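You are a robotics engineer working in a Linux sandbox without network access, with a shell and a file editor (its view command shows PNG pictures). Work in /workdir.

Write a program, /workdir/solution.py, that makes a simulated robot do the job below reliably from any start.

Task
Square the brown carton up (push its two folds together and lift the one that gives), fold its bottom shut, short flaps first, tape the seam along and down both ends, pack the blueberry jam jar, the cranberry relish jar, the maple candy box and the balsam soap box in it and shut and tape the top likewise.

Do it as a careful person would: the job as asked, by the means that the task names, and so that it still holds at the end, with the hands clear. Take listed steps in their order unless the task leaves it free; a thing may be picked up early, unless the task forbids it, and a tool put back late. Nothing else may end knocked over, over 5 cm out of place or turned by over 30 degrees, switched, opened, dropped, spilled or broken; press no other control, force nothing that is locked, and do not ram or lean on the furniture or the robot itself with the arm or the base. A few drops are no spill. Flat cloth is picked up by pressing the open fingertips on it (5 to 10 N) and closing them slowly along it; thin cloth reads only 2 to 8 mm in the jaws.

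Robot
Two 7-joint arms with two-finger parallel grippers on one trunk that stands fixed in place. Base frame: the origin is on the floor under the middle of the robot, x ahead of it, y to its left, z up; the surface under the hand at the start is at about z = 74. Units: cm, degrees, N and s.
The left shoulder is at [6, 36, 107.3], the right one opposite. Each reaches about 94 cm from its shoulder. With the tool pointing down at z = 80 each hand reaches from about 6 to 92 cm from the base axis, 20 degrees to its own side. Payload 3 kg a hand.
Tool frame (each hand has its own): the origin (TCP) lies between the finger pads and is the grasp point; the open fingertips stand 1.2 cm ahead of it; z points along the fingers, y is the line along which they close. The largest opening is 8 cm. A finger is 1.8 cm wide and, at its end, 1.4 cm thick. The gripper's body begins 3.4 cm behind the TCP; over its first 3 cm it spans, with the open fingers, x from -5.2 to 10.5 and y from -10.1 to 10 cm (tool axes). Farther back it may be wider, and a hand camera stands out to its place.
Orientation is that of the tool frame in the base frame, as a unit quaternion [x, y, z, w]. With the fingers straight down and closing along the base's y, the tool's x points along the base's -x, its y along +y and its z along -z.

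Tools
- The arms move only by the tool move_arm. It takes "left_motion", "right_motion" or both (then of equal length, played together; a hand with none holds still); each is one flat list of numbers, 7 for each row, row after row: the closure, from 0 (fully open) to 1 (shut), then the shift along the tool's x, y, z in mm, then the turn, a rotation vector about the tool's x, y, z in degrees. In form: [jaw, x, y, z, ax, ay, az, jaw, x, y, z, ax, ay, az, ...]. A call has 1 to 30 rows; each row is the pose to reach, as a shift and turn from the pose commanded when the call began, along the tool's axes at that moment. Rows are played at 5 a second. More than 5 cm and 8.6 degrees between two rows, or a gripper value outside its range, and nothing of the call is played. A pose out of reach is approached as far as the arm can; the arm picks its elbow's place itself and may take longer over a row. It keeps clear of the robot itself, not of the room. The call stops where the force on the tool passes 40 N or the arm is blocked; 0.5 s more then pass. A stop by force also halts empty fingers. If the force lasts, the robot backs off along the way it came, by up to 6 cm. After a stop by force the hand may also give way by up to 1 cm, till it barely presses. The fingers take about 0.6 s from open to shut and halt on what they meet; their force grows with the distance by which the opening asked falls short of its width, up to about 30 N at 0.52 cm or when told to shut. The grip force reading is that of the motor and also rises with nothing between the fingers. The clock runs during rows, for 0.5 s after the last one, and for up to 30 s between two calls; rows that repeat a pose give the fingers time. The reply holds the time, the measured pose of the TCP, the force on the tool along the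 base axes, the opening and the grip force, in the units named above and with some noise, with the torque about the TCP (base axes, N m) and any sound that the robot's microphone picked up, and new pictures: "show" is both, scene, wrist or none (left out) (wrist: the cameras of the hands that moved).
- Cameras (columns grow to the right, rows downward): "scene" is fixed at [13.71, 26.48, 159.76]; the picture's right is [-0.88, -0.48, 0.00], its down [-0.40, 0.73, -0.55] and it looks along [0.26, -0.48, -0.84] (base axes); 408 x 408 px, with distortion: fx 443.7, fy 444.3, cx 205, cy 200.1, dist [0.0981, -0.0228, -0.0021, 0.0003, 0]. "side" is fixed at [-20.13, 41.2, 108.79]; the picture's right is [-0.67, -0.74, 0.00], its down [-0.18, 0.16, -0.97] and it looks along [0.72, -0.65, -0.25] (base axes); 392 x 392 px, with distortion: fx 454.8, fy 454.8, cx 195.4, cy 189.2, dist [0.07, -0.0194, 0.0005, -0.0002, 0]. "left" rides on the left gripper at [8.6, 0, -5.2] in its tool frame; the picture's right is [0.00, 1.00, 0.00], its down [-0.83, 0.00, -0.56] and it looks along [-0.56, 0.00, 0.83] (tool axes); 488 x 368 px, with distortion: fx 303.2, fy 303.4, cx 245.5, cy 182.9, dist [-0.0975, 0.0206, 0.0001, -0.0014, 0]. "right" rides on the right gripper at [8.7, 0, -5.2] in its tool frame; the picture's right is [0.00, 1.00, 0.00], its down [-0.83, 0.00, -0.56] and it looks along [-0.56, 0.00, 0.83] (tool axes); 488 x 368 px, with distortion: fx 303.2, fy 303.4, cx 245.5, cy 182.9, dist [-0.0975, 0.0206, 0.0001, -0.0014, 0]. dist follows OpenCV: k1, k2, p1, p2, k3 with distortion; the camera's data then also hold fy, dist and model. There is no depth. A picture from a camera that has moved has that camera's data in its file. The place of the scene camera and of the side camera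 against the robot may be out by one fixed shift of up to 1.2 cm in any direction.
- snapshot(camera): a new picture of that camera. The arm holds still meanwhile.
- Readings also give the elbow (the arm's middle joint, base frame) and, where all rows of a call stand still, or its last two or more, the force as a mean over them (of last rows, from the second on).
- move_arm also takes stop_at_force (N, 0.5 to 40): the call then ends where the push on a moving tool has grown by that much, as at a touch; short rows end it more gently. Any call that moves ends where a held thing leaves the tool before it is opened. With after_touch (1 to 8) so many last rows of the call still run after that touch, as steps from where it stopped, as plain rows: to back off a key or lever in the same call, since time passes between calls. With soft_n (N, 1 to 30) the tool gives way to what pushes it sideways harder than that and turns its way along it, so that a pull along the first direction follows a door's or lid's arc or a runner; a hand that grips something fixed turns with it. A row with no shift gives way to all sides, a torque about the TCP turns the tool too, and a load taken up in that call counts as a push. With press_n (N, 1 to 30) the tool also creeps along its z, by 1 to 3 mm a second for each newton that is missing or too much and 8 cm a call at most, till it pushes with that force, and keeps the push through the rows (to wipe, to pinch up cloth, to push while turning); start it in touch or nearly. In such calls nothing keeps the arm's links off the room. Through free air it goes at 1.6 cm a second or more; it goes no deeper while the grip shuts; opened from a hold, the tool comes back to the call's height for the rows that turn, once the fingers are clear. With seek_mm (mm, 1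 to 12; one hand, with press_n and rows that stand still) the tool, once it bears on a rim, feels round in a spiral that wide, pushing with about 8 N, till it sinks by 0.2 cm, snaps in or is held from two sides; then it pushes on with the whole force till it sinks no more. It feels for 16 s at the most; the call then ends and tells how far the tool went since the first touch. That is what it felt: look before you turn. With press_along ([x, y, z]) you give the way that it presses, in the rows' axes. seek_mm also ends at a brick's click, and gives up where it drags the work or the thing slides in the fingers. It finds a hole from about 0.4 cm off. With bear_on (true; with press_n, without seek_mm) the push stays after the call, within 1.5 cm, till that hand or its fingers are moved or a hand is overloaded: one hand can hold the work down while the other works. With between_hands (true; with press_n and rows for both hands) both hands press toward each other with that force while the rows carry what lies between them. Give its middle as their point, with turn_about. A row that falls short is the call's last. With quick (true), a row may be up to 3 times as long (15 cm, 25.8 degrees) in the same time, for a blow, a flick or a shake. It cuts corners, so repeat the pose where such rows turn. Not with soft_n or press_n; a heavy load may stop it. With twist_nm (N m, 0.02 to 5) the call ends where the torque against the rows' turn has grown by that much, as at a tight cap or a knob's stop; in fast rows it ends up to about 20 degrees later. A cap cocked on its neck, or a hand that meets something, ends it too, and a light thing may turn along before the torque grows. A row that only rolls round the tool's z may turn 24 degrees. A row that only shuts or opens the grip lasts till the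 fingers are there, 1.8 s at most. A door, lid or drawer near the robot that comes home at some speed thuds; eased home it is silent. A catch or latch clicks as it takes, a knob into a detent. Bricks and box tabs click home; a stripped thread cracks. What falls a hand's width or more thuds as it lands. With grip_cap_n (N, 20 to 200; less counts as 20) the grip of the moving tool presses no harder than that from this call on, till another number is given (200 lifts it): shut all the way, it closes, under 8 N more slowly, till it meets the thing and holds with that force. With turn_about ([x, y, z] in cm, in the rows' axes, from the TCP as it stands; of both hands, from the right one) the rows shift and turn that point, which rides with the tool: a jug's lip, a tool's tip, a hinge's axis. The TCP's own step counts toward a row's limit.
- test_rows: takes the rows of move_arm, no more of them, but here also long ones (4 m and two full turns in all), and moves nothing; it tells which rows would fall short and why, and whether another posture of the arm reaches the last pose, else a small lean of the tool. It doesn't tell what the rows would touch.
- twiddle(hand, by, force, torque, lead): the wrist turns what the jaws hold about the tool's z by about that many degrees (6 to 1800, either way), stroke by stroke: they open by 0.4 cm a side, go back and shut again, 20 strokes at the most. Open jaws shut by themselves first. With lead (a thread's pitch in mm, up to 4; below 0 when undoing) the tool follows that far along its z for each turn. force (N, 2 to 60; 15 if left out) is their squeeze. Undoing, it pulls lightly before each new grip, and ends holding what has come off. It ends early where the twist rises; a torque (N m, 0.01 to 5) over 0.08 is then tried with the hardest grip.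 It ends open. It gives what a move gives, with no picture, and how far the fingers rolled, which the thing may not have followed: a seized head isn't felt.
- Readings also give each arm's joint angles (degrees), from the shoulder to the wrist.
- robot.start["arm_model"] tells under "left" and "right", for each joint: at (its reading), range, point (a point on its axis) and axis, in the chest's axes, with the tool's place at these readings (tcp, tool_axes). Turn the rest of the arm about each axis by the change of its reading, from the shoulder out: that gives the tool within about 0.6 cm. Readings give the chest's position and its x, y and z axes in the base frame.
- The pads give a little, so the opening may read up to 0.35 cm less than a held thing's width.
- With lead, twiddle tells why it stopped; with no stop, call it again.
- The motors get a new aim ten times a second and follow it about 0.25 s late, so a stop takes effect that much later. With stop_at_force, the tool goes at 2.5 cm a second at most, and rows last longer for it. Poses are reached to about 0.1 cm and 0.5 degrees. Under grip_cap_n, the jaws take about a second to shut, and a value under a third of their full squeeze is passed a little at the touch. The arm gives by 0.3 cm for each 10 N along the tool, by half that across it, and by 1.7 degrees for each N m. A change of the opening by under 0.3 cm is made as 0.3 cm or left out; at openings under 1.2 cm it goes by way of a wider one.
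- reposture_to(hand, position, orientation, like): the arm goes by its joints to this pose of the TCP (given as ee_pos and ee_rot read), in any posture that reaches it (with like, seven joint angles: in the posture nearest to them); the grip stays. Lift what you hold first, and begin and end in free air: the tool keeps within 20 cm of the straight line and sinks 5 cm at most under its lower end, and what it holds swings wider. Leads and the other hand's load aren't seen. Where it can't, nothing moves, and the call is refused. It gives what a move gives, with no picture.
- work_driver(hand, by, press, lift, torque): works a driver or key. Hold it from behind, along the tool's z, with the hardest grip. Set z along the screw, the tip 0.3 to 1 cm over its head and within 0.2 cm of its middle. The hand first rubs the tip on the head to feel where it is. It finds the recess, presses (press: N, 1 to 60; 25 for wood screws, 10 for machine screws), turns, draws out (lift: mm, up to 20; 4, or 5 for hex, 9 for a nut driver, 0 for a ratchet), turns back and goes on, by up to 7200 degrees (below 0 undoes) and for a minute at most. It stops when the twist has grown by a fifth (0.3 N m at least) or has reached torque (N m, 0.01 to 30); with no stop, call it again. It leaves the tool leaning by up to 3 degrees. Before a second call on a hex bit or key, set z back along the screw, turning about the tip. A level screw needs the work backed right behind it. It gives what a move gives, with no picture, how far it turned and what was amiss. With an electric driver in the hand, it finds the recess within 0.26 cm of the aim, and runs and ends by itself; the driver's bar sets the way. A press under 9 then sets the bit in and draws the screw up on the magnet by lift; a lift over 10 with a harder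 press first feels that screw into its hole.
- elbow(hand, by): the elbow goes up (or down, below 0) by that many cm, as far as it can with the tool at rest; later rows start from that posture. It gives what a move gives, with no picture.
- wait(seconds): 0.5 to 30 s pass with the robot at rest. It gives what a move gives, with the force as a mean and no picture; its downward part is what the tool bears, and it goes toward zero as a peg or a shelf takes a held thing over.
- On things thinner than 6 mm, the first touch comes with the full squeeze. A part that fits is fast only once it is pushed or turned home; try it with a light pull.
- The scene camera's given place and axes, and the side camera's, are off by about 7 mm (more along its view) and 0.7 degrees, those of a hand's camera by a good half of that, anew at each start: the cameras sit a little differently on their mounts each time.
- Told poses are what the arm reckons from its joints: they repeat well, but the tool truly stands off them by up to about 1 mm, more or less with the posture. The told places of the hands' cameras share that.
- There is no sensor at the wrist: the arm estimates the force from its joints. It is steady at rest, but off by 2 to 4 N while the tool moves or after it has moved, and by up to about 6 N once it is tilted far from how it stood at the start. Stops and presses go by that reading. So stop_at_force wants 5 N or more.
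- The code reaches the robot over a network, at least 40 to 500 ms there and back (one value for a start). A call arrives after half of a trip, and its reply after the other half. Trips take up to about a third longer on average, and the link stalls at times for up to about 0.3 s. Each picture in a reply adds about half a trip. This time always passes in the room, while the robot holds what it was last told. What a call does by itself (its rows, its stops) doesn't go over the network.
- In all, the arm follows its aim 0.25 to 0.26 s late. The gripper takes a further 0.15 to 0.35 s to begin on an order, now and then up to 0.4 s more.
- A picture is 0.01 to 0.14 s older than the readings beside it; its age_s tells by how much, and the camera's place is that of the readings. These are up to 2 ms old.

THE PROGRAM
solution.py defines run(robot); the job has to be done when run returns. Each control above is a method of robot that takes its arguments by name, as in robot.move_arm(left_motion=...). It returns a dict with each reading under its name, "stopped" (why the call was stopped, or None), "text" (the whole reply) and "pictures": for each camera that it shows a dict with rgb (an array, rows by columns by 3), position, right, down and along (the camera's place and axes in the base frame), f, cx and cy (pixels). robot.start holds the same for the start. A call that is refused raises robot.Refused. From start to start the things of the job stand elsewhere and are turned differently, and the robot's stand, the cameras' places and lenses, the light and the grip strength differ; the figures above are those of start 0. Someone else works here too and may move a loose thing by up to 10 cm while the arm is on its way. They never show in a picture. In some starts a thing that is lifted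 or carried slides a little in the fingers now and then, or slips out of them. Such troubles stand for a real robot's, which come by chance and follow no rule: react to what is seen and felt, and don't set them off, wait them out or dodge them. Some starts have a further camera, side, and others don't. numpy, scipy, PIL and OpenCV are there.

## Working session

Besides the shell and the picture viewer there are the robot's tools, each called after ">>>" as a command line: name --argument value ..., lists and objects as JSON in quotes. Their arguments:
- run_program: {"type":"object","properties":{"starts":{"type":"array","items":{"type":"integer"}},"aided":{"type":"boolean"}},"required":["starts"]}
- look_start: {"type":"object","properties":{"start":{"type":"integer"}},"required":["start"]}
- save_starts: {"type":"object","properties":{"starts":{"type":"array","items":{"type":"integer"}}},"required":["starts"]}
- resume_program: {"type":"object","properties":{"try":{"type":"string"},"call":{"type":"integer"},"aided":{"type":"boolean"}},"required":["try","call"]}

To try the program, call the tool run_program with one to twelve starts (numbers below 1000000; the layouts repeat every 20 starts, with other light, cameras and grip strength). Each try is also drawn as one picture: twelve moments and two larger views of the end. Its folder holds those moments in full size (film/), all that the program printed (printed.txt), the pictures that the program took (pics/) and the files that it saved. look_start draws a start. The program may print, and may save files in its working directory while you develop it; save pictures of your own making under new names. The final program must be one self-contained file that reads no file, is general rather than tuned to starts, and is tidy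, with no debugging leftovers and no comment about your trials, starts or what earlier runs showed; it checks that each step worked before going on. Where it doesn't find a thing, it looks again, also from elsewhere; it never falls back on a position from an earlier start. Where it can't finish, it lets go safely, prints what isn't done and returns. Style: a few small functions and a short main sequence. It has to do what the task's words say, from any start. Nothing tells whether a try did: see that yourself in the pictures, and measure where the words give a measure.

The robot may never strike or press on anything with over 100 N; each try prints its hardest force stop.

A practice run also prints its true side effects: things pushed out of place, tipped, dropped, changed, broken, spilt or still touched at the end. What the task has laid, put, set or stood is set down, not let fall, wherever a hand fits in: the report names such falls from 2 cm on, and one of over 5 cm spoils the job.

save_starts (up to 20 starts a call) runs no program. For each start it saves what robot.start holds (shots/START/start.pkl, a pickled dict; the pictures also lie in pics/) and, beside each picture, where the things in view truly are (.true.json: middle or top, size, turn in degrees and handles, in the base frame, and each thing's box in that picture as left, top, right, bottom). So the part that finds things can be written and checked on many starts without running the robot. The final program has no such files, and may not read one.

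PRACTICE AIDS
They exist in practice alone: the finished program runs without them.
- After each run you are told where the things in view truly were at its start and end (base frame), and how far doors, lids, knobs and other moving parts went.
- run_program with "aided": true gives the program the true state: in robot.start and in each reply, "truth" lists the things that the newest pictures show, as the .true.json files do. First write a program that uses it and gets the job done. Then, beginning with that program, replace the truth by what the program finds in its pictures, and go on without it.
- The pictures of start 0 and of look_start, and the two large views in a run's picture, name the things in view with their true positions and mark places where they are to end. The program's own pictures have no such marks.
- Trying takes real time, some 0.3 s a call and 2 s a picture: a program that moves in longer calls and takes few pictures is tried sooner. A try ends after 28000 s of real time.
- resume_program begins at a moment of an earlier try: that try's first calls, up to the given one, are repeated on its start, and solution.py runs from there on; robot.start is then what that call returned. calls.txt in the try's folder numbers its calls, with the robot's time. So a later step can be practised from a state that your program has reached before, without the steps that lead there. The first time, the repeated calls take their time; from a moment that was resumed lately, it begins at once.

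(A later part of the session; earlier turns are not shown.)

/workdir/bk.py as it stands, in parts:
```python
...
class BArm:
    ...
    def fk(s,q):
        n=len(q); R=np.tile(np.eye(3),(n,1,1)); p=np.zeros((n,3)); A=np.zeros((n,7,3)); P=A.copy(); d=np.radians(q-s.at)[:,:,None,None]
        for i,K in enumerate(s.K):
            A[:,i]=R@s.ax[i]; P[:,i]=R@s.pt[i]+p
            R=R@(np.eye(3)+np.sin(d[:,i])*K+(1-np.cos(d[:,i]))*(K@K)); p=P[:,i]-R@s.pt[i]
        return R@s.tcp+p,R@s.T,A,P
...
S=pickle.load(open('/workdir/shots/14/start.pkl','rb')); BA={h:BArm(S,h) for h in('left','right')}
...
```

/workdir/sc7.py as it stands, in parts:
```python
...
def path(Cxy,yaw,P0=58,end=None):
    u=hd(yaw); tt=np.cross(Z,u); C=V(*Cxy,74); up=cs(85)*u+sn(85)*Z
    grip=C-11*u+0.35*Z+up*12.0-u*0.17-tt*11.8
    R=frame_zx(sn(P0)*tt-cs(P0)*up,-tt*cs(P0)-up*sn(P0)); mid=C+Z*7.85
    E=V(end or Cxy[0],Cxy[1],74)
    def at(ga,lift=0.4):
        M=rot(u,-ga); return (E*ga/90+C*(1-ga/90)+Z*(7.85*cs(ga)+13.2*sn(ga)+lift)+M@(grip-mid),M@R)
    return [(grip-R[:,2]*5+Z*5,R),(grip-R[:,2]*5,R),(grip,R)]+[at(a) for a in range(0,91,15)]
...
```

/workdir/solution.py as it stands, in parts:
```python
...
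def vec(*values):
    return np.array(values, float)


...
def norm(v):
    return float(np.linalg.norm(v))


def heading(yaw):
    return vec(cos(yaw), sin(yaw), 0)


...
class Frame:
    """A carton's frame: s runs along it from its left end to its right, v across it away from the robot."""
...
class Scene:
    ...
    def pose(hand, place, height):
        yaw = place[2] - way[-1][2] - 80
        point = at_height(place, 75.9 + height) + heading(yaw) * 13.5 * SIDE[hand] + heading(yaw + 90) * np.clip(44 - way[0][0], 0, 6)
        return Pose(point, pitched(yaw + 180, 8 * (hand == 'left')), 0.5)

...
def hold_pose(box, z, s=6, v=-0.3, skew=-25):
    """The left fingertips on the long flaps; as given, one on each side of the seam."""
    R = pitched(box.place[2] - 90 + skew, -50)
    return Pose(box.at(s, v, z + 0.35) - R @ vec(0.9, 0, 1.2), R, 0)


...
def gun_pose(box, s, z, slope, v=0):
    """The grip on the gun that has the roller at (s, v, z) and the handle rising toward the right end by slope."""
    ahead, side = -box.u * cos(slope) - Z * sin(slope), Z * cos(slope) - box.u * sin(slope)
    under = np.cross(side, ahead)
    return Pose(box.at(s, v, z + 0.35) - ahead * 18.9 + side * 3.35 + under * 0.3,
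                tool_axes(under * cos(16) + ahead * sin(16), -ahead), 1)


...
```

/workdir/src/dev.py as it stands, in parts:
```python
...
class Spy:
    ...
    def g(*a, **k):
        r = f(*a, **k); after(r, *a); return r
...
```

```bash
cd /workdir && cat > tmp/cl.py <<'E'
import sys; sys.path.insert(0,'/workdir'); import os; os.chdir('/workdir/tmp')
import solution as S
os.chdir('/workdir')
from bk import BA, np
HAND=np.array([[0,-7.5,-6.5,3.2],[0,-2.5,-6.5,3.2],[0,2.5,-6.5,3.2],[0,7.5,-6.5,3.2],[9,0,-6,2.5],[-3.5,0,-5,2],[0,0,-12,4.8],[0,0,-17,4.8],[0,0,-23,4.8]])
def sph(h,q):
    p,R,A,P=BA[h].fk(np.array([q],float)); P=P[0]; out=[];n=[]
    for a,b,k,rr,nm in((1,2,6,6.5,'up'),(2,3,1,6.5,'elb'),(3,4,6,5.8,'fore')):
        for t in np.arange(1,k+1)/k: out.append([*(P[a]*(1-t)+P[b]*t),rr]); n.append(f'{nm}{t:.1f}')
    for i,x in enumerate(HAND): out.append([*(p[0]+R[0]@x[:3]),x[3]]); n.append(f'h{i}')
    return np.array(out),n
def gap(ql,qr):
    a,na=sph('left',ql); b,nb=sph('right',qr); d=np.linalg.norm(a[:,None,:3]-b[None,:,:3],axis=-1)-a[:,3,None]-b[None,:,3]
    i,j=np.unravel_index(d.argmin(),d.shape); return round(d.min(),1),na[i],nb[j]
def leaf(qr,c,yaw):
    b,nb=sph('right',qr); u=S.heading(yaw); t=S.heading(yaw+90)
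    G=np.array([S.vec(*c,74)+u*s+t*(-9.65+19.3*k)+S.Z*26.5*k for s in np.arange(-21,21.1,1) for k in np.linspace(0,1,34)])
    d=np.linalg.norm(b[:,None,:3]-G,axis=-1).min(1)-b[:,3]; return round(d.min(),1),nb[d.argmin()]
def ik(h,pose,q0,keep=None):
    q,e,P=BA[h].ik(pose.p,pose.R,np.array([q0],float),25,0.0); return q[0],e[0]
if __name__=='__main__':
    print('69',gap([12,26,45,120,-123,22,117],[25,69,20,33,42,131,89]))
    print('101',gap([39,44,24,96,-118,21,112],[16,67,10,42,41,130,74]))
    print(BA['right'].fk(np.array([[16,67,10,42,41,130,74.]]))[3][0].round(1))
    def test(x,y,yaw,z=85.25,hold=(6,-0.3,-25),dz=-5.1,lf=((74,-33.3),-82)):
        box=S.Frame(S.vec(x,y,yaw,0),z)
        ql,el=ik('left',S.hold_pose(box,0,*hold),[35,44,28,98,-120,22,113]); qr,er=ik('right',S.gun_pose(box,-15,dz,115),[24,50,-4,62,43,129,66])
        return gap(ql,qr),leaf(qr,*lf),leaf(qr,(72.4,-17.2),-97),qr.round(),ql.round(),round(el+er,1)
    for a in ((46.9,-24.5,-111),(42.8,-24.3,-115),(42.5,-24.3,-112),(44,-24.3,-112),(42,-24.3,-108),(41.5,-24.3,-110),(42,-28,-110),(48,-24,-102),(48,-30,-102),(48,-34,-95),(48,-34,-105),(48,-38,-100)): print(a,*test(*a))
    print('bottom'); 
    for a in ((42.7,-14,-105),(42.5,-25,-107),(44,-25,-107),(48,-30,-100)): print(a,*test(*a,z=92.65))
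E
python3 tmp/cl.py
```

```text
69 (np.float64(0.8), 'h6', 'elb1.0')
101 (np.float64(2.0), 'fore1.0', 'fore0.2')
[[  6.  -36.  107.3]
 [  6.  -36.  107.3]
 [ 34.  -28.  119.7]
 [ 36.6 -25.7 112.2]
 [ 73.1 -11.7 107.7]
 [ 73.1 -11.7 107.7]
 [ 66.2  -3.   99.5]]
(46.9, -24.5, -111) (np.float64(1.3), 'fore1.0', 'fore0.2') (np.float64(1.8), 'h8') (np.float64(0.9), 'h8') [ 21.  65.  -1.  45.  48. 131.  71.] [  35.   48.   27.   92. -116.   20.  107.] 0.0
(42.8, -24.3, -115) (np.float64(5.1), 'fore1.0', 'fore0.3') (np.float64(2.0), 'h8') (np.float64(3.0), 'h8') [ 23.  53.  -3.  66.  48. 123.  65.] [  35.   44.   28.   97. -122.   20.  112.] 0.0
(42.5, -24.3, -112) (np.float64(5.1), 'fore1.0', 'fore0.3') (np.float64(3.9), 'h8') (np.float64(4.1), 'h8') [ 25.  52.  -3.  68.  46. 124.  64.] [  36.   44.   28.   98. -119.   23.  113.] 0.0
(44, -24.3, -112) (np.float64(4.1), 'fore1.0', 'fore0.3') (np.float64(2.9), 'h8') (np.float64(2.9), 'h8') [ 23.  56.  -3.  61.  47. 126.  66.] [  36.   45.   28.   96. -119.   22.  111.] 0.0
(42, -24.3, -108) (np.float64(5.2), 'fore1.0', 'fore0.3') (np.float64(6.5), 'h8') (np.float64(5.8), 'h8') [ 27.  51.  -3.  70.  44. 124.  62.] [  37.   44.   28.   98. -116.   27.  113.] 0.0
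(41.5, -24.3, -110) (np.float64(5.6), 'fore1.0', 'fore0.3') (np.float64(5.6), 'h8') (np.float64(5.6), 'h8') [ 26.  50.  -3.  72.  45. 123.  62.] [  37.   43.   29.   99. -118.   25.  113.] 0.0
(42, -28, -110) (np.float64(6.5), 'fore1.0', 'fore0.3') (np.float64(3.4), 'h8') (np.float64(4.8), 'h8') [ 24.  48.  -5.  75.  42. 124.  58.] [  40.   48.   28.   91. -112.   26.  107.] 0.0
(48, -24, -102) (np.float64(-1.5), 'fore1.0', 'fore0.2') (np.float64(7.2), 'fore1.0') (np.float64(3.2), 'h8') [ 24.  68.   1.  40.  44. 136.  69.] [  37.   48.   26.   91. -110.   27.  108.] 0.0
(48, -30, -102) (np.float64(2.8), 'fore0.8', 'fore0.2') (np.float64(2.3), 'h8') (np.float64(2.6), 'h8') [ 23.  58.  -3.  56.  38. 134.  58.] [  42.   56.   25.   78. -100.   28.   97.] 0.0
(48, -34, -95) (np.float64(5.4), 'fore0.8', 'fore0.2') (np.float64(3.9), 'h8') (np.float64(5.0), 'h8') [ 25.  50.  -5.  69.  28. 133.  47.] [ 48.  64.  26.  63. -92.  37.  91.] 0.0
(48, -34, -105) (np.float64(5.0), 'fore0.8', 'fore0.2') (np.float64(-0.5), 'h8') (np.float64(1.1), 'h8') [ 20.  56.  -5.  60.  36. 134.  55.] [ 45.  63.  26.  67. -95.  28.  88.] 0.0
(48, -38, -100) (np.float64(7.9), 'fore0.8', 'fore0.2') (np.float64(1.3), 'h8') (np.float64(2.6), 'h8') [ 21.  50.  -7.  70.  29. 133.  46.] [ 51.  74.  28.  48. -87.  36.  78.] 0.0
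bottom
(42.7, -14, -105) (np.float64(0.3), 'fore1.0', 'fore0.2') (np.float64(16.8), 'fore1.0') (np.float64(12.1), 'h8') [ 30.  64.   4.  39.  54. 131.  83.] [  28.   23.   30.  118. -116.   21.  118.] 0.0
(42.5, -25, -107) (np.float64(3.5), 'fore1.0', 'fore0.3') (np.float64(9.7), 'h8') (np.float64(10.0), 'h8') [ 26.  45.  -3.  69.  45. 130.  66.] [  37.   37.   28.   99. -102.   25.  102.] 0.0
(44, -25, -107) (np.float64(2.5), 'fore1.0', 'fore0.2') (np.float64(8.8), 'h8') (np.float64(8.9), 'h8') [ 25.  49.  -2.  63.  46. 132.  68.] [  37.   38.   27.   98. -102.   24.  101.] 0.0
(48, -30, -100) (np.float64(-0.2), 'h8', 'elb1.0') (np.float64(7.4), 'h8') (np.float64(7.8), 'h8') [ 23.  52.  -2.  56.  39. 139.  62.] [ 41.  49.  27.  81. -91.  31.  90.] 0.0
```

```bash
cd /workdir && cat > tmp/cl2.py <<'E'
from cl import *
PATH=[(24,3,70,8),(16,3.5,80,7.5),(8,4,90,7),(1,4,90,7),(-6,4,90,7),(-11,3.5,95,3.5),(-16,3,100),(-15.5,-1,108),(-15,-5.1,115),(-11.5,-5.1,115),(-11,-0.7,95),(-10.5,1.5,70),(-9,.5,72),(-5,.4,66),(0,.4,66),(5,.4,66),(10.6,.4,66),(12.9,-.3,66),(11.4,-.8,48),(11.4,-.8,32),(10,-4.5,25),(15,-4.5,25),(20,-4,35),(22,0,52,4),(24,3,70,8)]
def track(box,q0,show=False):
    A=BA['right']; q=np.array(q0,float); res=[]
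    ql,_=ik('left',S.hold_pose(box,0),[35,44,28,98,-120,22,113]); ql2,_=ik('left',S.hold_pose(box,0,2,-5.8,-8),ql)
    for i,p in enumerate(PATH):
        q,e=ik('right',S.gun_pose(box,*p),q); g=gap(ql if i<13 else ql2,q)
        res.append((g[0],min(leaf(q,(74,-33.3),-82)[0],leaf(q,(72.4,-17.2),-97)[0]),np.minimum(q-A.lo,A.hi-q).min(),e))
        if show: print(p,q.round(),g,res[-1][1],A.fk(q[None])[3][0,3].round())
    r=np.array(res); return r[:,0].min(),int(r[:,0].argmin()),r[:,1].min(),r[:,2].min().round(),r[:,3].max().round(1)
if __name__=='__main__':
  for pl,z in (((42.5,-25,-107),92.65),((42.5,-24.3,-112),85.25),((46.9,-24.5,-111),85.25),((48,-24,-102),85.25),((48,-30,-100),92.65)):
    box=S.Frame(S.vec(*pl,0),z); print(pl,z)
    for q0 in ([-9,21,-18,90,-2,145,-29],[5,25,-35,90,-15,140,-35],[20,30,-50,90,-30,135,-45],[35,35,-65,90,-40,130,-55]):
        q,e=ik('right',S.gun_pose(box,*PATH[0]),q0); print('  ',q.round(),track(box,q))
  track(S.Frame(S.vec(42.5,-24.3,-112,0),85.25),[20,30,-50,90,-30,135,-45],True)
E
cd tmp && python3 cl2.py | sed 's/np.float64//g'
```

```text
(42.5, -25, -107) 92.65
   [ -9.  21. -18.  90.  -3. 145. -30.] ((2.9), 8, (9.0), (34.0), (0.0))
   [  5.  24. -34.  90.  -2. 145. -36.] ((1.1), 8, (9.0), (31.0), (0.0))
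   [ 17.  29. -51.  90.  -1. 144. -45.] ((-2.1), 8, (9.0), (23.0), (0.0))
   [ 26.  36. -64.  90.  -0. 144. -54.] ((-6.7), 9, (9.0), (11.0), (0.0))
(42.5, -24.3, -112) 85.25
   [ -9.  20. -19. 103.   2. 133. -25.] ((4.9), 8, (3.3), (45.0), (0.0))
   [  5.  22. -35. 103.   3. 134. -31.] ((3.7), 8, (3.3), (42.0), (0.0))
   [ 18.  27. -50. 103.   5. 134. -38.] ((1.0), 8, (3.3), (36.0), (0.0))
   [ 27.  36. -64. 102.   7. 135. -47.] ((-2.0), 8, (3.3), (27.0), (0.0))
(46.9, -24.5, -111) 85.25
   [ -9.  28. -19.  91.   4. 138. -26.] ((0.8), 8, (0.2), (33.0), (0.0))
   [  3.  31. -34.  90.   6. 138. -32.] ((-0.2), 8, (0.2), (31.0), (0.0))
   [ 14.  37. -48.  90.   8. 139. -41.] ((-1.2), 8, (0.2), (28.0), (0.0))
   [ 22.  44. -61.  90.  10. 141. -50.] ((-2.2), 8, (0.2), (21.0), (0.0))
(48, -24, -102) 85.25
   [ -8.  38. -15.  74.  -0. 144. -31.] ((-2.1), 8, (3.2), (30.0), (0.0))
   [  3.  41. -31.  74.   2. 144. -39.] ((-2.8), 8, (3.2), (28.0), (0.0))
   [ 11.  46. -44.  74.   5. 144. -47.] ((-3.5), 8, (3.2), (23.0), (0.0))
   [ 18.  51. -56.  73.   8. 145. -55.] ((-4.0), 8, (3.2), (17.0), (0.0))
(48, -30, -100) 92.65
   [-14.  46. -14.  50. -13. 158. -45.] ((-0.8), 8, (6.6), (20.0), (0.0))
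   [ -5.  48. -31.  51. -10. 156. -54.] ((-3.0), 8, (6.6), (14.0), (0.0))
   [  2.  52. -45.  52.  -7. 155. -63.] ((-5.1), 8, (6.6), (8.0), (0.0))
   [  6.  56. -56.  52.  -4. 155. -70.] ((-7.0), 9, (6.6), (4.0), (0.0))
(24, 3, 70, 8) [ 18.  27. -50. 103.   5. 134. -38.] ((17.5), 'h8', 'up0.2') 26.5 [ 26. -36. 133.]
(16, 3.5, 80, 7.5) [ 30.  26. -51. 102.  16. 136. -17.] ((17.4), 'h8', 'up0.2') 19.7 [ 25. -32. 133.]
(8, 4, 90, 7) [ 38.  31. -51.  97.  29. 139.   3.] ((15.1), 'fore1.0', 'h3') 13.9 [ 26. -28. 132.]
(1, 4, 90, 7) [ 40.  35. -49.  90.  39. 141.  10.] ((14.8), 'fore1.0', 'h2') 12.7 [ 27. -26. 130.]
(-6, 4, 90, 7) [ 40.  40. -47.  82.  49. 143.  19.] ((14.5), 'fore0.8', 'fore0.2') 11.7 [ 29. -25. 128.]
(-11, 3.5, 95, 3.5) [ 45.  42. -46.  81.  57. 141.  31.] ((11.4), 'fore1.0', 'h0') 11.6 [ 28. -22. 127.]
(-16, 3, 100) [ 49.  45. -44.  77.  64. 139.  43.] ((8.4), 'fore0.8', 'fore0.3') 10.5 [ 28. -20. 126.]
(-15.5, -1, 108) [ 47.  52. -42.  71.  66. 138.  49.] ((4.8), 'fore0.8', 'fore0.2') 6.4 [ 30. -19. 122.]
(-15, -5.1, 115) [ 45.  60. -40.  65.  68. 137.  55.] ((1.0), 'fore0.8', 'fore0.2') 3.9 [ 31. -18. 118.]
(-11.5, -5.1, 115) [ 48.  56. -43.  74.  63. 137.  49.] ((2.4), 'fore0.8', 'fore0.2') 3.3 [ 30. -18. 120.]
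(-11, -0.7, 95) [ 53.  41. -49.  91.  55. 135.  26.] ((6.9), 'fore1.0', 'h0') 10.7 [ 26. -20. 128.]
(-10.5, 1.5, 70) [ 53.  27. -53. 107.  47. 131.  -2.] ((7.3), 'fore1.0', 'h1') 15.0 [ 23. -25. 133.]
(-9, 0.5, 72) [ 53.  28. -53. 108.  46. 130.  -2.] ((7.2), 'fore1.0', 'h2') 14.6 [ 23. -25. 133.]
(-5, 0.4, 66) [ 51.  24. -55. 114.  39. 129. -12.] ((12.7), 'h5', 'h0') 15.6 [ 22. -27. 134.]
(0, 0.4, 66) [ 49.  21. -58. 117.  33. 128. -16.] ((12.6), 'h5', 'h5') 16.7 [ 21. -29. 135.]
(5, 0.4, 66) [ 47.  19. -60. 120.  26. 127. -21.] ((13.9), 'h5', 'h5') 18.8 [ 21. -30. 136.]
(10.6, 0.4, 66) [ 44.  18. -62. 122.  19. 127. -26.] ((15.0), 'h8', 'up0.2') 21.9 [ 21. -32. 136.]
(12.9, -0.3, 66) [ 42.  18. -63. 123.  16. 126. -29.] ((15.0), 'h8', 'up0.2') 23.1 [ 21. -32. 136.]
(11.4, -0.8, 48) [ 32.  23. -58. 124.  15. 124. -52.] ((14.7), 'h8', 'up0.2') 25.5 [ 24. -33. 135.]
(11.4, -0.8, 32) [ 21.  30. -52. 122.  13. 123. -73.] ((14.3), 'h8', 'up0.2') 25.0 [ 27. -35. 132.]
(10, -4.5, 25) [ 15.  38. -46. 121.  17. 119. -83.] ((13.9), 'h8', 'up0.2') 21.6 [ 31. -35. 129.]
(15, -4.5, 25) [ 11.  40. -47. 120.  12. 118. -87.] ((13.9), 'h8', 'up0.2') 24.5 [ 31. -37. 128.]
(20, -4, 35) [ 14.  37. -53. 120.   7. 119. -81.] ((14.0), 'h8', 'up0.2') 28.2 [ 30. -37. 130.]
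(22, 0, 52, 4) [ 22.  33. -60. 113.   6. 127. -63.] ((14.0), 'h8', 'up0.2') 28.6 [ 28. -35. 131.]
(24, 3, 70, 8) [ 28.  36. -64. 102.   7. 135. -48.] ((13.4), 'h8', 'up0.3') 26.5 [ 28. -33. 131.]
```

```bash
cd /workdir/tmp && cat > cl3.py <<'E'
from cl2 import *
import cl2
PATH[6:9]=[(-15,3,100),(-14.3,-1,108),(-13.5,-5.1,115)]
for pl,z in (((42.5,-25,-107),92.65),((42.5,-24.3,-112),85.25),((46.9,-24.5,-111),85.25),((48,-24,-102),85.25),((48,-30,-100),92.65)):
    box=S.Frame(S.vec(*pl,0),z); print(pl,z)
    for q0 in ([-9,21,-18,90,-2,145,-29],[-25,20,0,90,-3,145,-22],[-40,22,17,90,-5,145,-16],[-55,25,35,90,-7,145,-10],[-68,30,52,90,-9,145,-2]):
        q,e=ik('right',S.gun_pose(box,*PATH[0]),q0); print('  ',q.round(),track(box,q))
track(S.Frame(S.vec(42.5,-24.3,-112,0),85.25),[-55,25,35,90,-7,145,-10],True)
E
python3 cl3.py | sed 's/np.float64//g'
```

```text
(42.5, -25, -107) 92.65
   [ -9.  21. -18.  90.  -3. 145. -30.] ((3.6), 8, (9.0), (34.0), (0.0))
   [-25.  20.   1.  90.  -3. 145. -23.] ((4.9), 8, (9.0), (34.0), (0.0))
   [-40.  21.  18.  90.  -3. 145. -18.] ((5.8), 8, (9.0), (34.0), (0.0))
   [-55.  24.  36.  90.  -4. 146. -10.] ((6.6), 8, (9.0), (33.0), (0.0))
   [-67.  30.  52.  89.  -4. 146.  -1.] ((7.1), 8, (9.0), (33.0), (0.0))
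(42.5, -24.3, -112) 85.25
   [ -9.  20. -19. 103.   2. 133. -25.] ((5.6), 8, (3.3), (45.0), (0.0))
   [-26.  19.  -1. 103.   1. 133. -20.] ((6.7), 8, (3.3), (46.0), (0.0))
   [-42.  19.  16. 103.  -0. 133. -15.] ((6.9), 10, (3.3), (46.0), (0.0))
   [-58.  22.  34. 103.  -1. 133.  -9.] ((6.9), 10, (3.3), (44.0), (0.0))
   [-72.  28.  51. 103.  -3. 134.  -1.] ((6.9), 10, (3.3), (40.0), (0.0))
(46.9, -24.5, -111) 85.25
   [ -9.  28. -19.  91.   4. 138. -26.] ((2.3), 8, (0.2), (37.0), (0.0))
   [-24.  27.  -0.  91.   3. 137. -19.] ((3.3), 8, (0.2), (38.0), (0.0))
   [-39.  28.  16.  91.   1. 137. -12.] ((4.0), 8, (0.2), (37.0), (0.0))
   [-53.  31.  34.  91.  -1. 137.  -5.] ((4.6), 8, (0.2), (34.0), (0.0))
   [-64.  37.  49.  91.  -3. 138.   4.] ((4.9), 8, (0.2), (32.0), (0.0))
(48, -24, -102) 85.25
   [ -8.  38. -15.  74.  -0. 144. -31.] ((-0.0), 8, (3.3), (33.0), (0.0))
   [-21.  37.   3.  74.  -3. 144. -22.] ((0.9), 8, (3.3), (35.0), (0.0))
   [-33.  39.  20.  74.  -6. 144. -14.] ((1.5), 8, (3.3), (35.0), (0.0))
   [-45.  43.  36.  73.  -9. 145.  -5.] ((1.9), 8, (3.3), (33.0), (0.0))
   [-53.  48.  49.  73. -11. 147.   4.] ((2.1), 8, (3.3), (31.0), (0.0))
(48, -30, -100) 92.65
   [-14.  46. -14.  50. -13. 158. -45.] ((0.1), 8, (6.6), (20.0), (0.0))
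   [-24.  46.   4.  49. -17. 160. -35.] ((0.9), 8, (6.6), (19.0), (0.0))
   [-32.  48.  21.  48. -20. 162. -25.] ((1.2), 8, (6.6), (17.0), (0.0))
   [-40.  51.  37.  46. -23. 164. -15.] ((1.4), 8, (6.6), (15.0), (0.0))
   [-45.  56.  51.  44. -26. 167.  -6.] ((1.5), 8, (6.6), (12.0), (0.0))
(24, 3, 70, 8) [-58.  22.  34. 103.  -1. 133.  -9.] ((20.0), 'h8', 'up0.2') 26.5 [ 20. -49. 134.]
(16, 3.5, 80, 7.5) [-48.  21.  36. 104.   9. 130.  10.] ((18.7), 'h5', 'h5') 19.7 [ 21. -46. 134.]
(8, 4, 90, 7) [-38.  25.  38. 100.  18. 127.  31.] ((15.1), 'fore1.0', 'h3') 13.9 [ 24. -44. 133.]
(1, 4, 90, 7) [-32.  30.  39.  95.  22. 125.  39.] ((14.8), 'fore1.0', 'h2') 12.7 [ 27. -43. 131.]
(-6, 4, 90, 7) [-25.  36.  41.  87.  25. 122.  47.] ((14.6), 'fore1.0', 'h5') 11.7 [ 30. -41. 129.]
(-11, 3.5, 95, 3.5) [-18.  39.  41.  86.  28. 117.  56.] ((11.4), 'fore1.0', 'h0') 11.6 [ 31. -38. 128.]
(-15, 3, 100) [-11.  42.  41.  84.  30. 113.  64.] ((9.4), 'fore1.0', 'h0') 10.8 [ 32. -36. 127.]
(-14.3, -1, 108) [ -6.  48.  38.  79.  27. 113.  70.] ((9.4), 'fore1.0', 'h0') 6.4 [ 34. -34. 123.]
(-13.5, -5.1, 115) [ -2.  55.  36.  74.  24. 112.  75.] ((8.3), 'fore1.0', 'fore0.3') 3.5 [ 36. -32. 120.]
(-11.5, -5.1, 115) [ -4.  52.  35.  79.  24. 112.  73.] ((9.1), 'fore1.0', 'h0') 3.3 [ 35. -33. 121.]
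(-11, -0.7, 95) [-18.  37.  42.  96.  27. 110.  52.] ((6.9), 'fore1.0', 'h0') 10.7 [ 30. -38. 129.]
(-10.5, 1.5, 70) [-35.  24.  46. 111.  31. 111.  20.] ((7.3), 'fore1.0', 'h1') 15.0 [ 24. -41. 134.]
(-9, 0.5, 72) [-35.  24.  45. 111.  29. 111.  21.] ((7.2), 'fore1.0', 'h2') 14.6 [ 24. -41. 134.]
(-5, 0.4, 66) [-42.  19.  45. 117.  27. 114.   9.] ((12.7), 'h5', 'h0') 15.6 [ 22. -42. 135.]
(0, 0.4, 66) [-46.  15.  43. 120.  24. 116.   4.] ((12.6), 'h5', 'h5') 16.7 [ 20. -42. 136.]
(5, 0.4, 66) [-50.  13.  42. 122.  19. 119.  -2.] ((13.9), 'h5', 'h5') 18.8 [ 19. -42. 137.]
(10.6, 0.4, 66) [-53.  11.  39. 123.  14. 121.  -8.] ((16.7), 'h5', 'h5') 21.9 [ 17. -43. 137.]
(12.9, -0.3, 66) [-55.  11.  38. 124.  11. 121. -10.] ((16.8), 'h8', 'up0.2') 23.1 [ 17. -43. 137.]
(11.4, -0.8, 48) [-59.  15.  36. 125.   8. 119. -29.] ((17.0), 'h8', 'up0.2') 25.5 [ 18. -46. 136.]
(11.4, -0.8, 32) [-63.  23.  35. 124.   3. 118. -44.] ((17.3), 'h8', 'up0.2') 25.0 [ 18. -50. 134.]
(10, -4.5, 25) [-63.  31.  33. 123.   1. 113. -49.] ((17.6), 'h8', 'up0.2') 21.6 [ 20. -54. 131.]
(15, -4.5, 25) [-66.  32.  31. 120.  -4. 116. -52.] ((17.7), 'h8', 'up0.2') 24.5 [ 19. -55. 130.]
(20, -4, 35) [-66.  27.  30. 120.  -7. 118. -47.] ((17.5), 'h8', 'up0.2') 28.2 [ 18. -53. 132.]
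(22, 0, 52, 4) [-61.  21.  30. 113.  -3. 127. -31.] ((17.2), 'h8', 'up0.2') 28.6 [ 18. -50. 134.]
(24, 3, 70, 8) [-54.  21.  30. 103.  -1. 133. -11.] ((17.0), 'h8', 'up0.2') 26.5 [ 20. -48. 134.]
```

```bash
cd /workdir/tmp && cat > cl4.py <<'E'
from cl import *
PATH=[(24,3,70,8),(8,4,90,7),(-6,4,90,7),(-15,3,100),(-13.5,-5.1,115),(-11,-0.7,95),(-9,.5,72),(0,.4,66),(12.9,-.3,66),(11.4,-.8,32),(10,-4.5,25),(20,-4,35)]
def mg(h,q): return np.minimum(q-BA[h].lo,BA[h].hi-q).min()
def job(a):
    x,y,yaw,z=a; box=S.Frame(S.vec(x,y,yaw,0),z); q=np.array([-55,25,35,90,-7,145,-10.]); res=[]
    ql,e1=ik('left',S.hold_pose(box,0),[35,44,28,98,-120,22,113]); ql2,e2=ik('left',S.hold_pose(box,0,2,-5.8,-8),ql)
    for i,p in enumerate(PATH):
        q,e=ik('right',S.gun_pose(box,*p),q); res.append((gap(ql if i<7 else ql2,q)[0],min(mg('right',q),mg('left',ql),mg('left',ql2)),e+e1+e2,min(q[3],ql[3],ql2[3])))
    r=np.array(res); return '%4.1f/%2.0f/%2.0f%s'%(r[:,0].min(),r[:,1].min(),r[:,3].min(),'!' if r[:,2].max()>0.3 else ' ')
from multiprocessing import Pool
with Pool() as p:
  for z in (92.65,85.25):
    for x in (47,49):
      print('z',z,'x',x,'cols y=-24,-28,-32,-36')
      for yaw in (-95,-103,-111,-119): print(yaw,*p.map(job,[(x,y,yaw,z) for y in(-24,-28,-32,-36)]))
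E
OMP_NUM_THREADS=1 python3 cl4.py; cat ../runs/054_start106/log.txt | cut -c1-240 | tail -14
```

```text
z 92.65 x 47 cols y=-24,-28,-32,-36
-95  0.9/ 4/53   2.5/ 7/44   3.6/ 8/29  -8.6/ 0/38!
-103  1.8/ 5/54   2.5/ 9/59   3.1/13/55   3.7/13/41 
-111  3.5/ 5/52   3.9/10/59   3.6/14/64   3.3/19/61 
-119  5.7/ 5/52   5.8/10/57   5.2/16/61   4.1/21/64 
z 92.65 x 49 cols y=-24,-28,-32,-36
-95 -3.0/ 5/33  -10.5/ 0/ 6! -7.3/ 0/ 6! -7.6/ 0/ 6!
-103 -3.0/ 6/38  -1.1/10/47   0.1/12/40  -8.3/ 0/ 6!
-111 -4.3/ 7/26   0.1/11/46   0.2/16/53   0.2/18/50 
-119 -5.9/ 0/ 6!  1.4/12/43   1.9/18/49   0.9/24/52 
z 85.25 x 47 cols y=-24,-28,-32,-36
-95  2.7/ 0/61!  4.6/ 1/58   6.4/ 5/49   6.9/11/36 
-103  3.1/ 0/56!  4.8/ 1/64   6.4/ 6/65   8.1/11/56 
-111  4.3/ 0/53!  5.8/ 1/60   7.1/ 6/65   7.8/12/64 
-119  6.0/ 0/52   7.4/ 1/58   8.6/ 7/62   8.1/13/65 
z 85.25 x 49 cols y=-24,-28,-32,-36
-95  0.3/ 0/49!  2.9/ 2/44  -9.2/ 0/ 6! -8.7/ 0/ 6!
-103  0.2/ 0/41!  2.9/ 3/53   4.7/ 8/56   5.8/13/42 
-111  0.7/ 0/32!  3.4/ 3/47   4.3/ 8/55   4.8/14/59 
-119 -6.3/ 0/ 6!  5.0/ 3/44   5.1/ 8/50   4.7/15/54 
#17 KEEP 0 t=24
edge 41.5 work [  48.  -30. -102.    0.] {'left': array([0.2, 0.4, 0. ]), 'right': array([-0.55,  0.09,  0.  ])}
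#26 took maple candy box [ 59.99   3.53 -10.25] ([60.0, 3.7, 77.5], 170.0, 0) o 4.88
    ~27 t=43.2 maple can rel [-0.13  0.07  1.29] z 84 tilt 0 o 4.88 g 20.6 F [-2.6  2.1 -4. ] T [ 0.04 -0.39  0.16]
    ~29 t=47.3 maple can rel [-0.03  0.    1.79] z 79 tilt 0 o 4.88 g 20.0 F [-1.9  0.5 -2.6] T [-0.04 -0.29  0.24]
  !30 move_arm in ['set_down', 'carry'] stopped in row 6 (left hand): the force on the tool changed by as much as was asked
#37 sheet [ 61.21 -20.8 ] -106.2 0.61 ([61.3, -20.5, 74.2], -106.0, 0)
#47 sheet [ 55.01 -16.47] -95.1 0.48 ([55.4, -16.3, 74.2], -96.0, 0)
#61 locate [ 54.28 -18.14 -95.67   0.  ] 0.57 bawa=94 tilt 0 ([49.9, -16.3, 81.8], -95.0)
#61 KEEP 1 t=129
  !70 move_arm in ['tip_up', 'rest'] left hand out of reach, : row 2 (row 2: the arm is stretched; short by 1.9 cm and 0.0 degrees)
STOP left hand out of reach, approached as far as the arm can: row 2 (row 2: the arm is stretched; short by 1.9 cm and 0.0 degrees) ['run:1242', 'stand_up:778', 'tip_up:770', 'rest:306', 'move:271']
#70 END t=150 | l [ 59.   -7.3 105.1] F[-3. -2. -4.] o2.4 [25, 61, 33, 29, -10, 118, -140] | r [ 46. -56. 110.] F[-0. -1. -1.] o7.8 [-1, -20, -24, 134, -9, 65, -19]
  !71 move_arm in ['run', 'let_go'] left hand out of reach, : row 5 (row 5: the arm is stretched; short by 2.6 cm and 0.0 degrees)
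```

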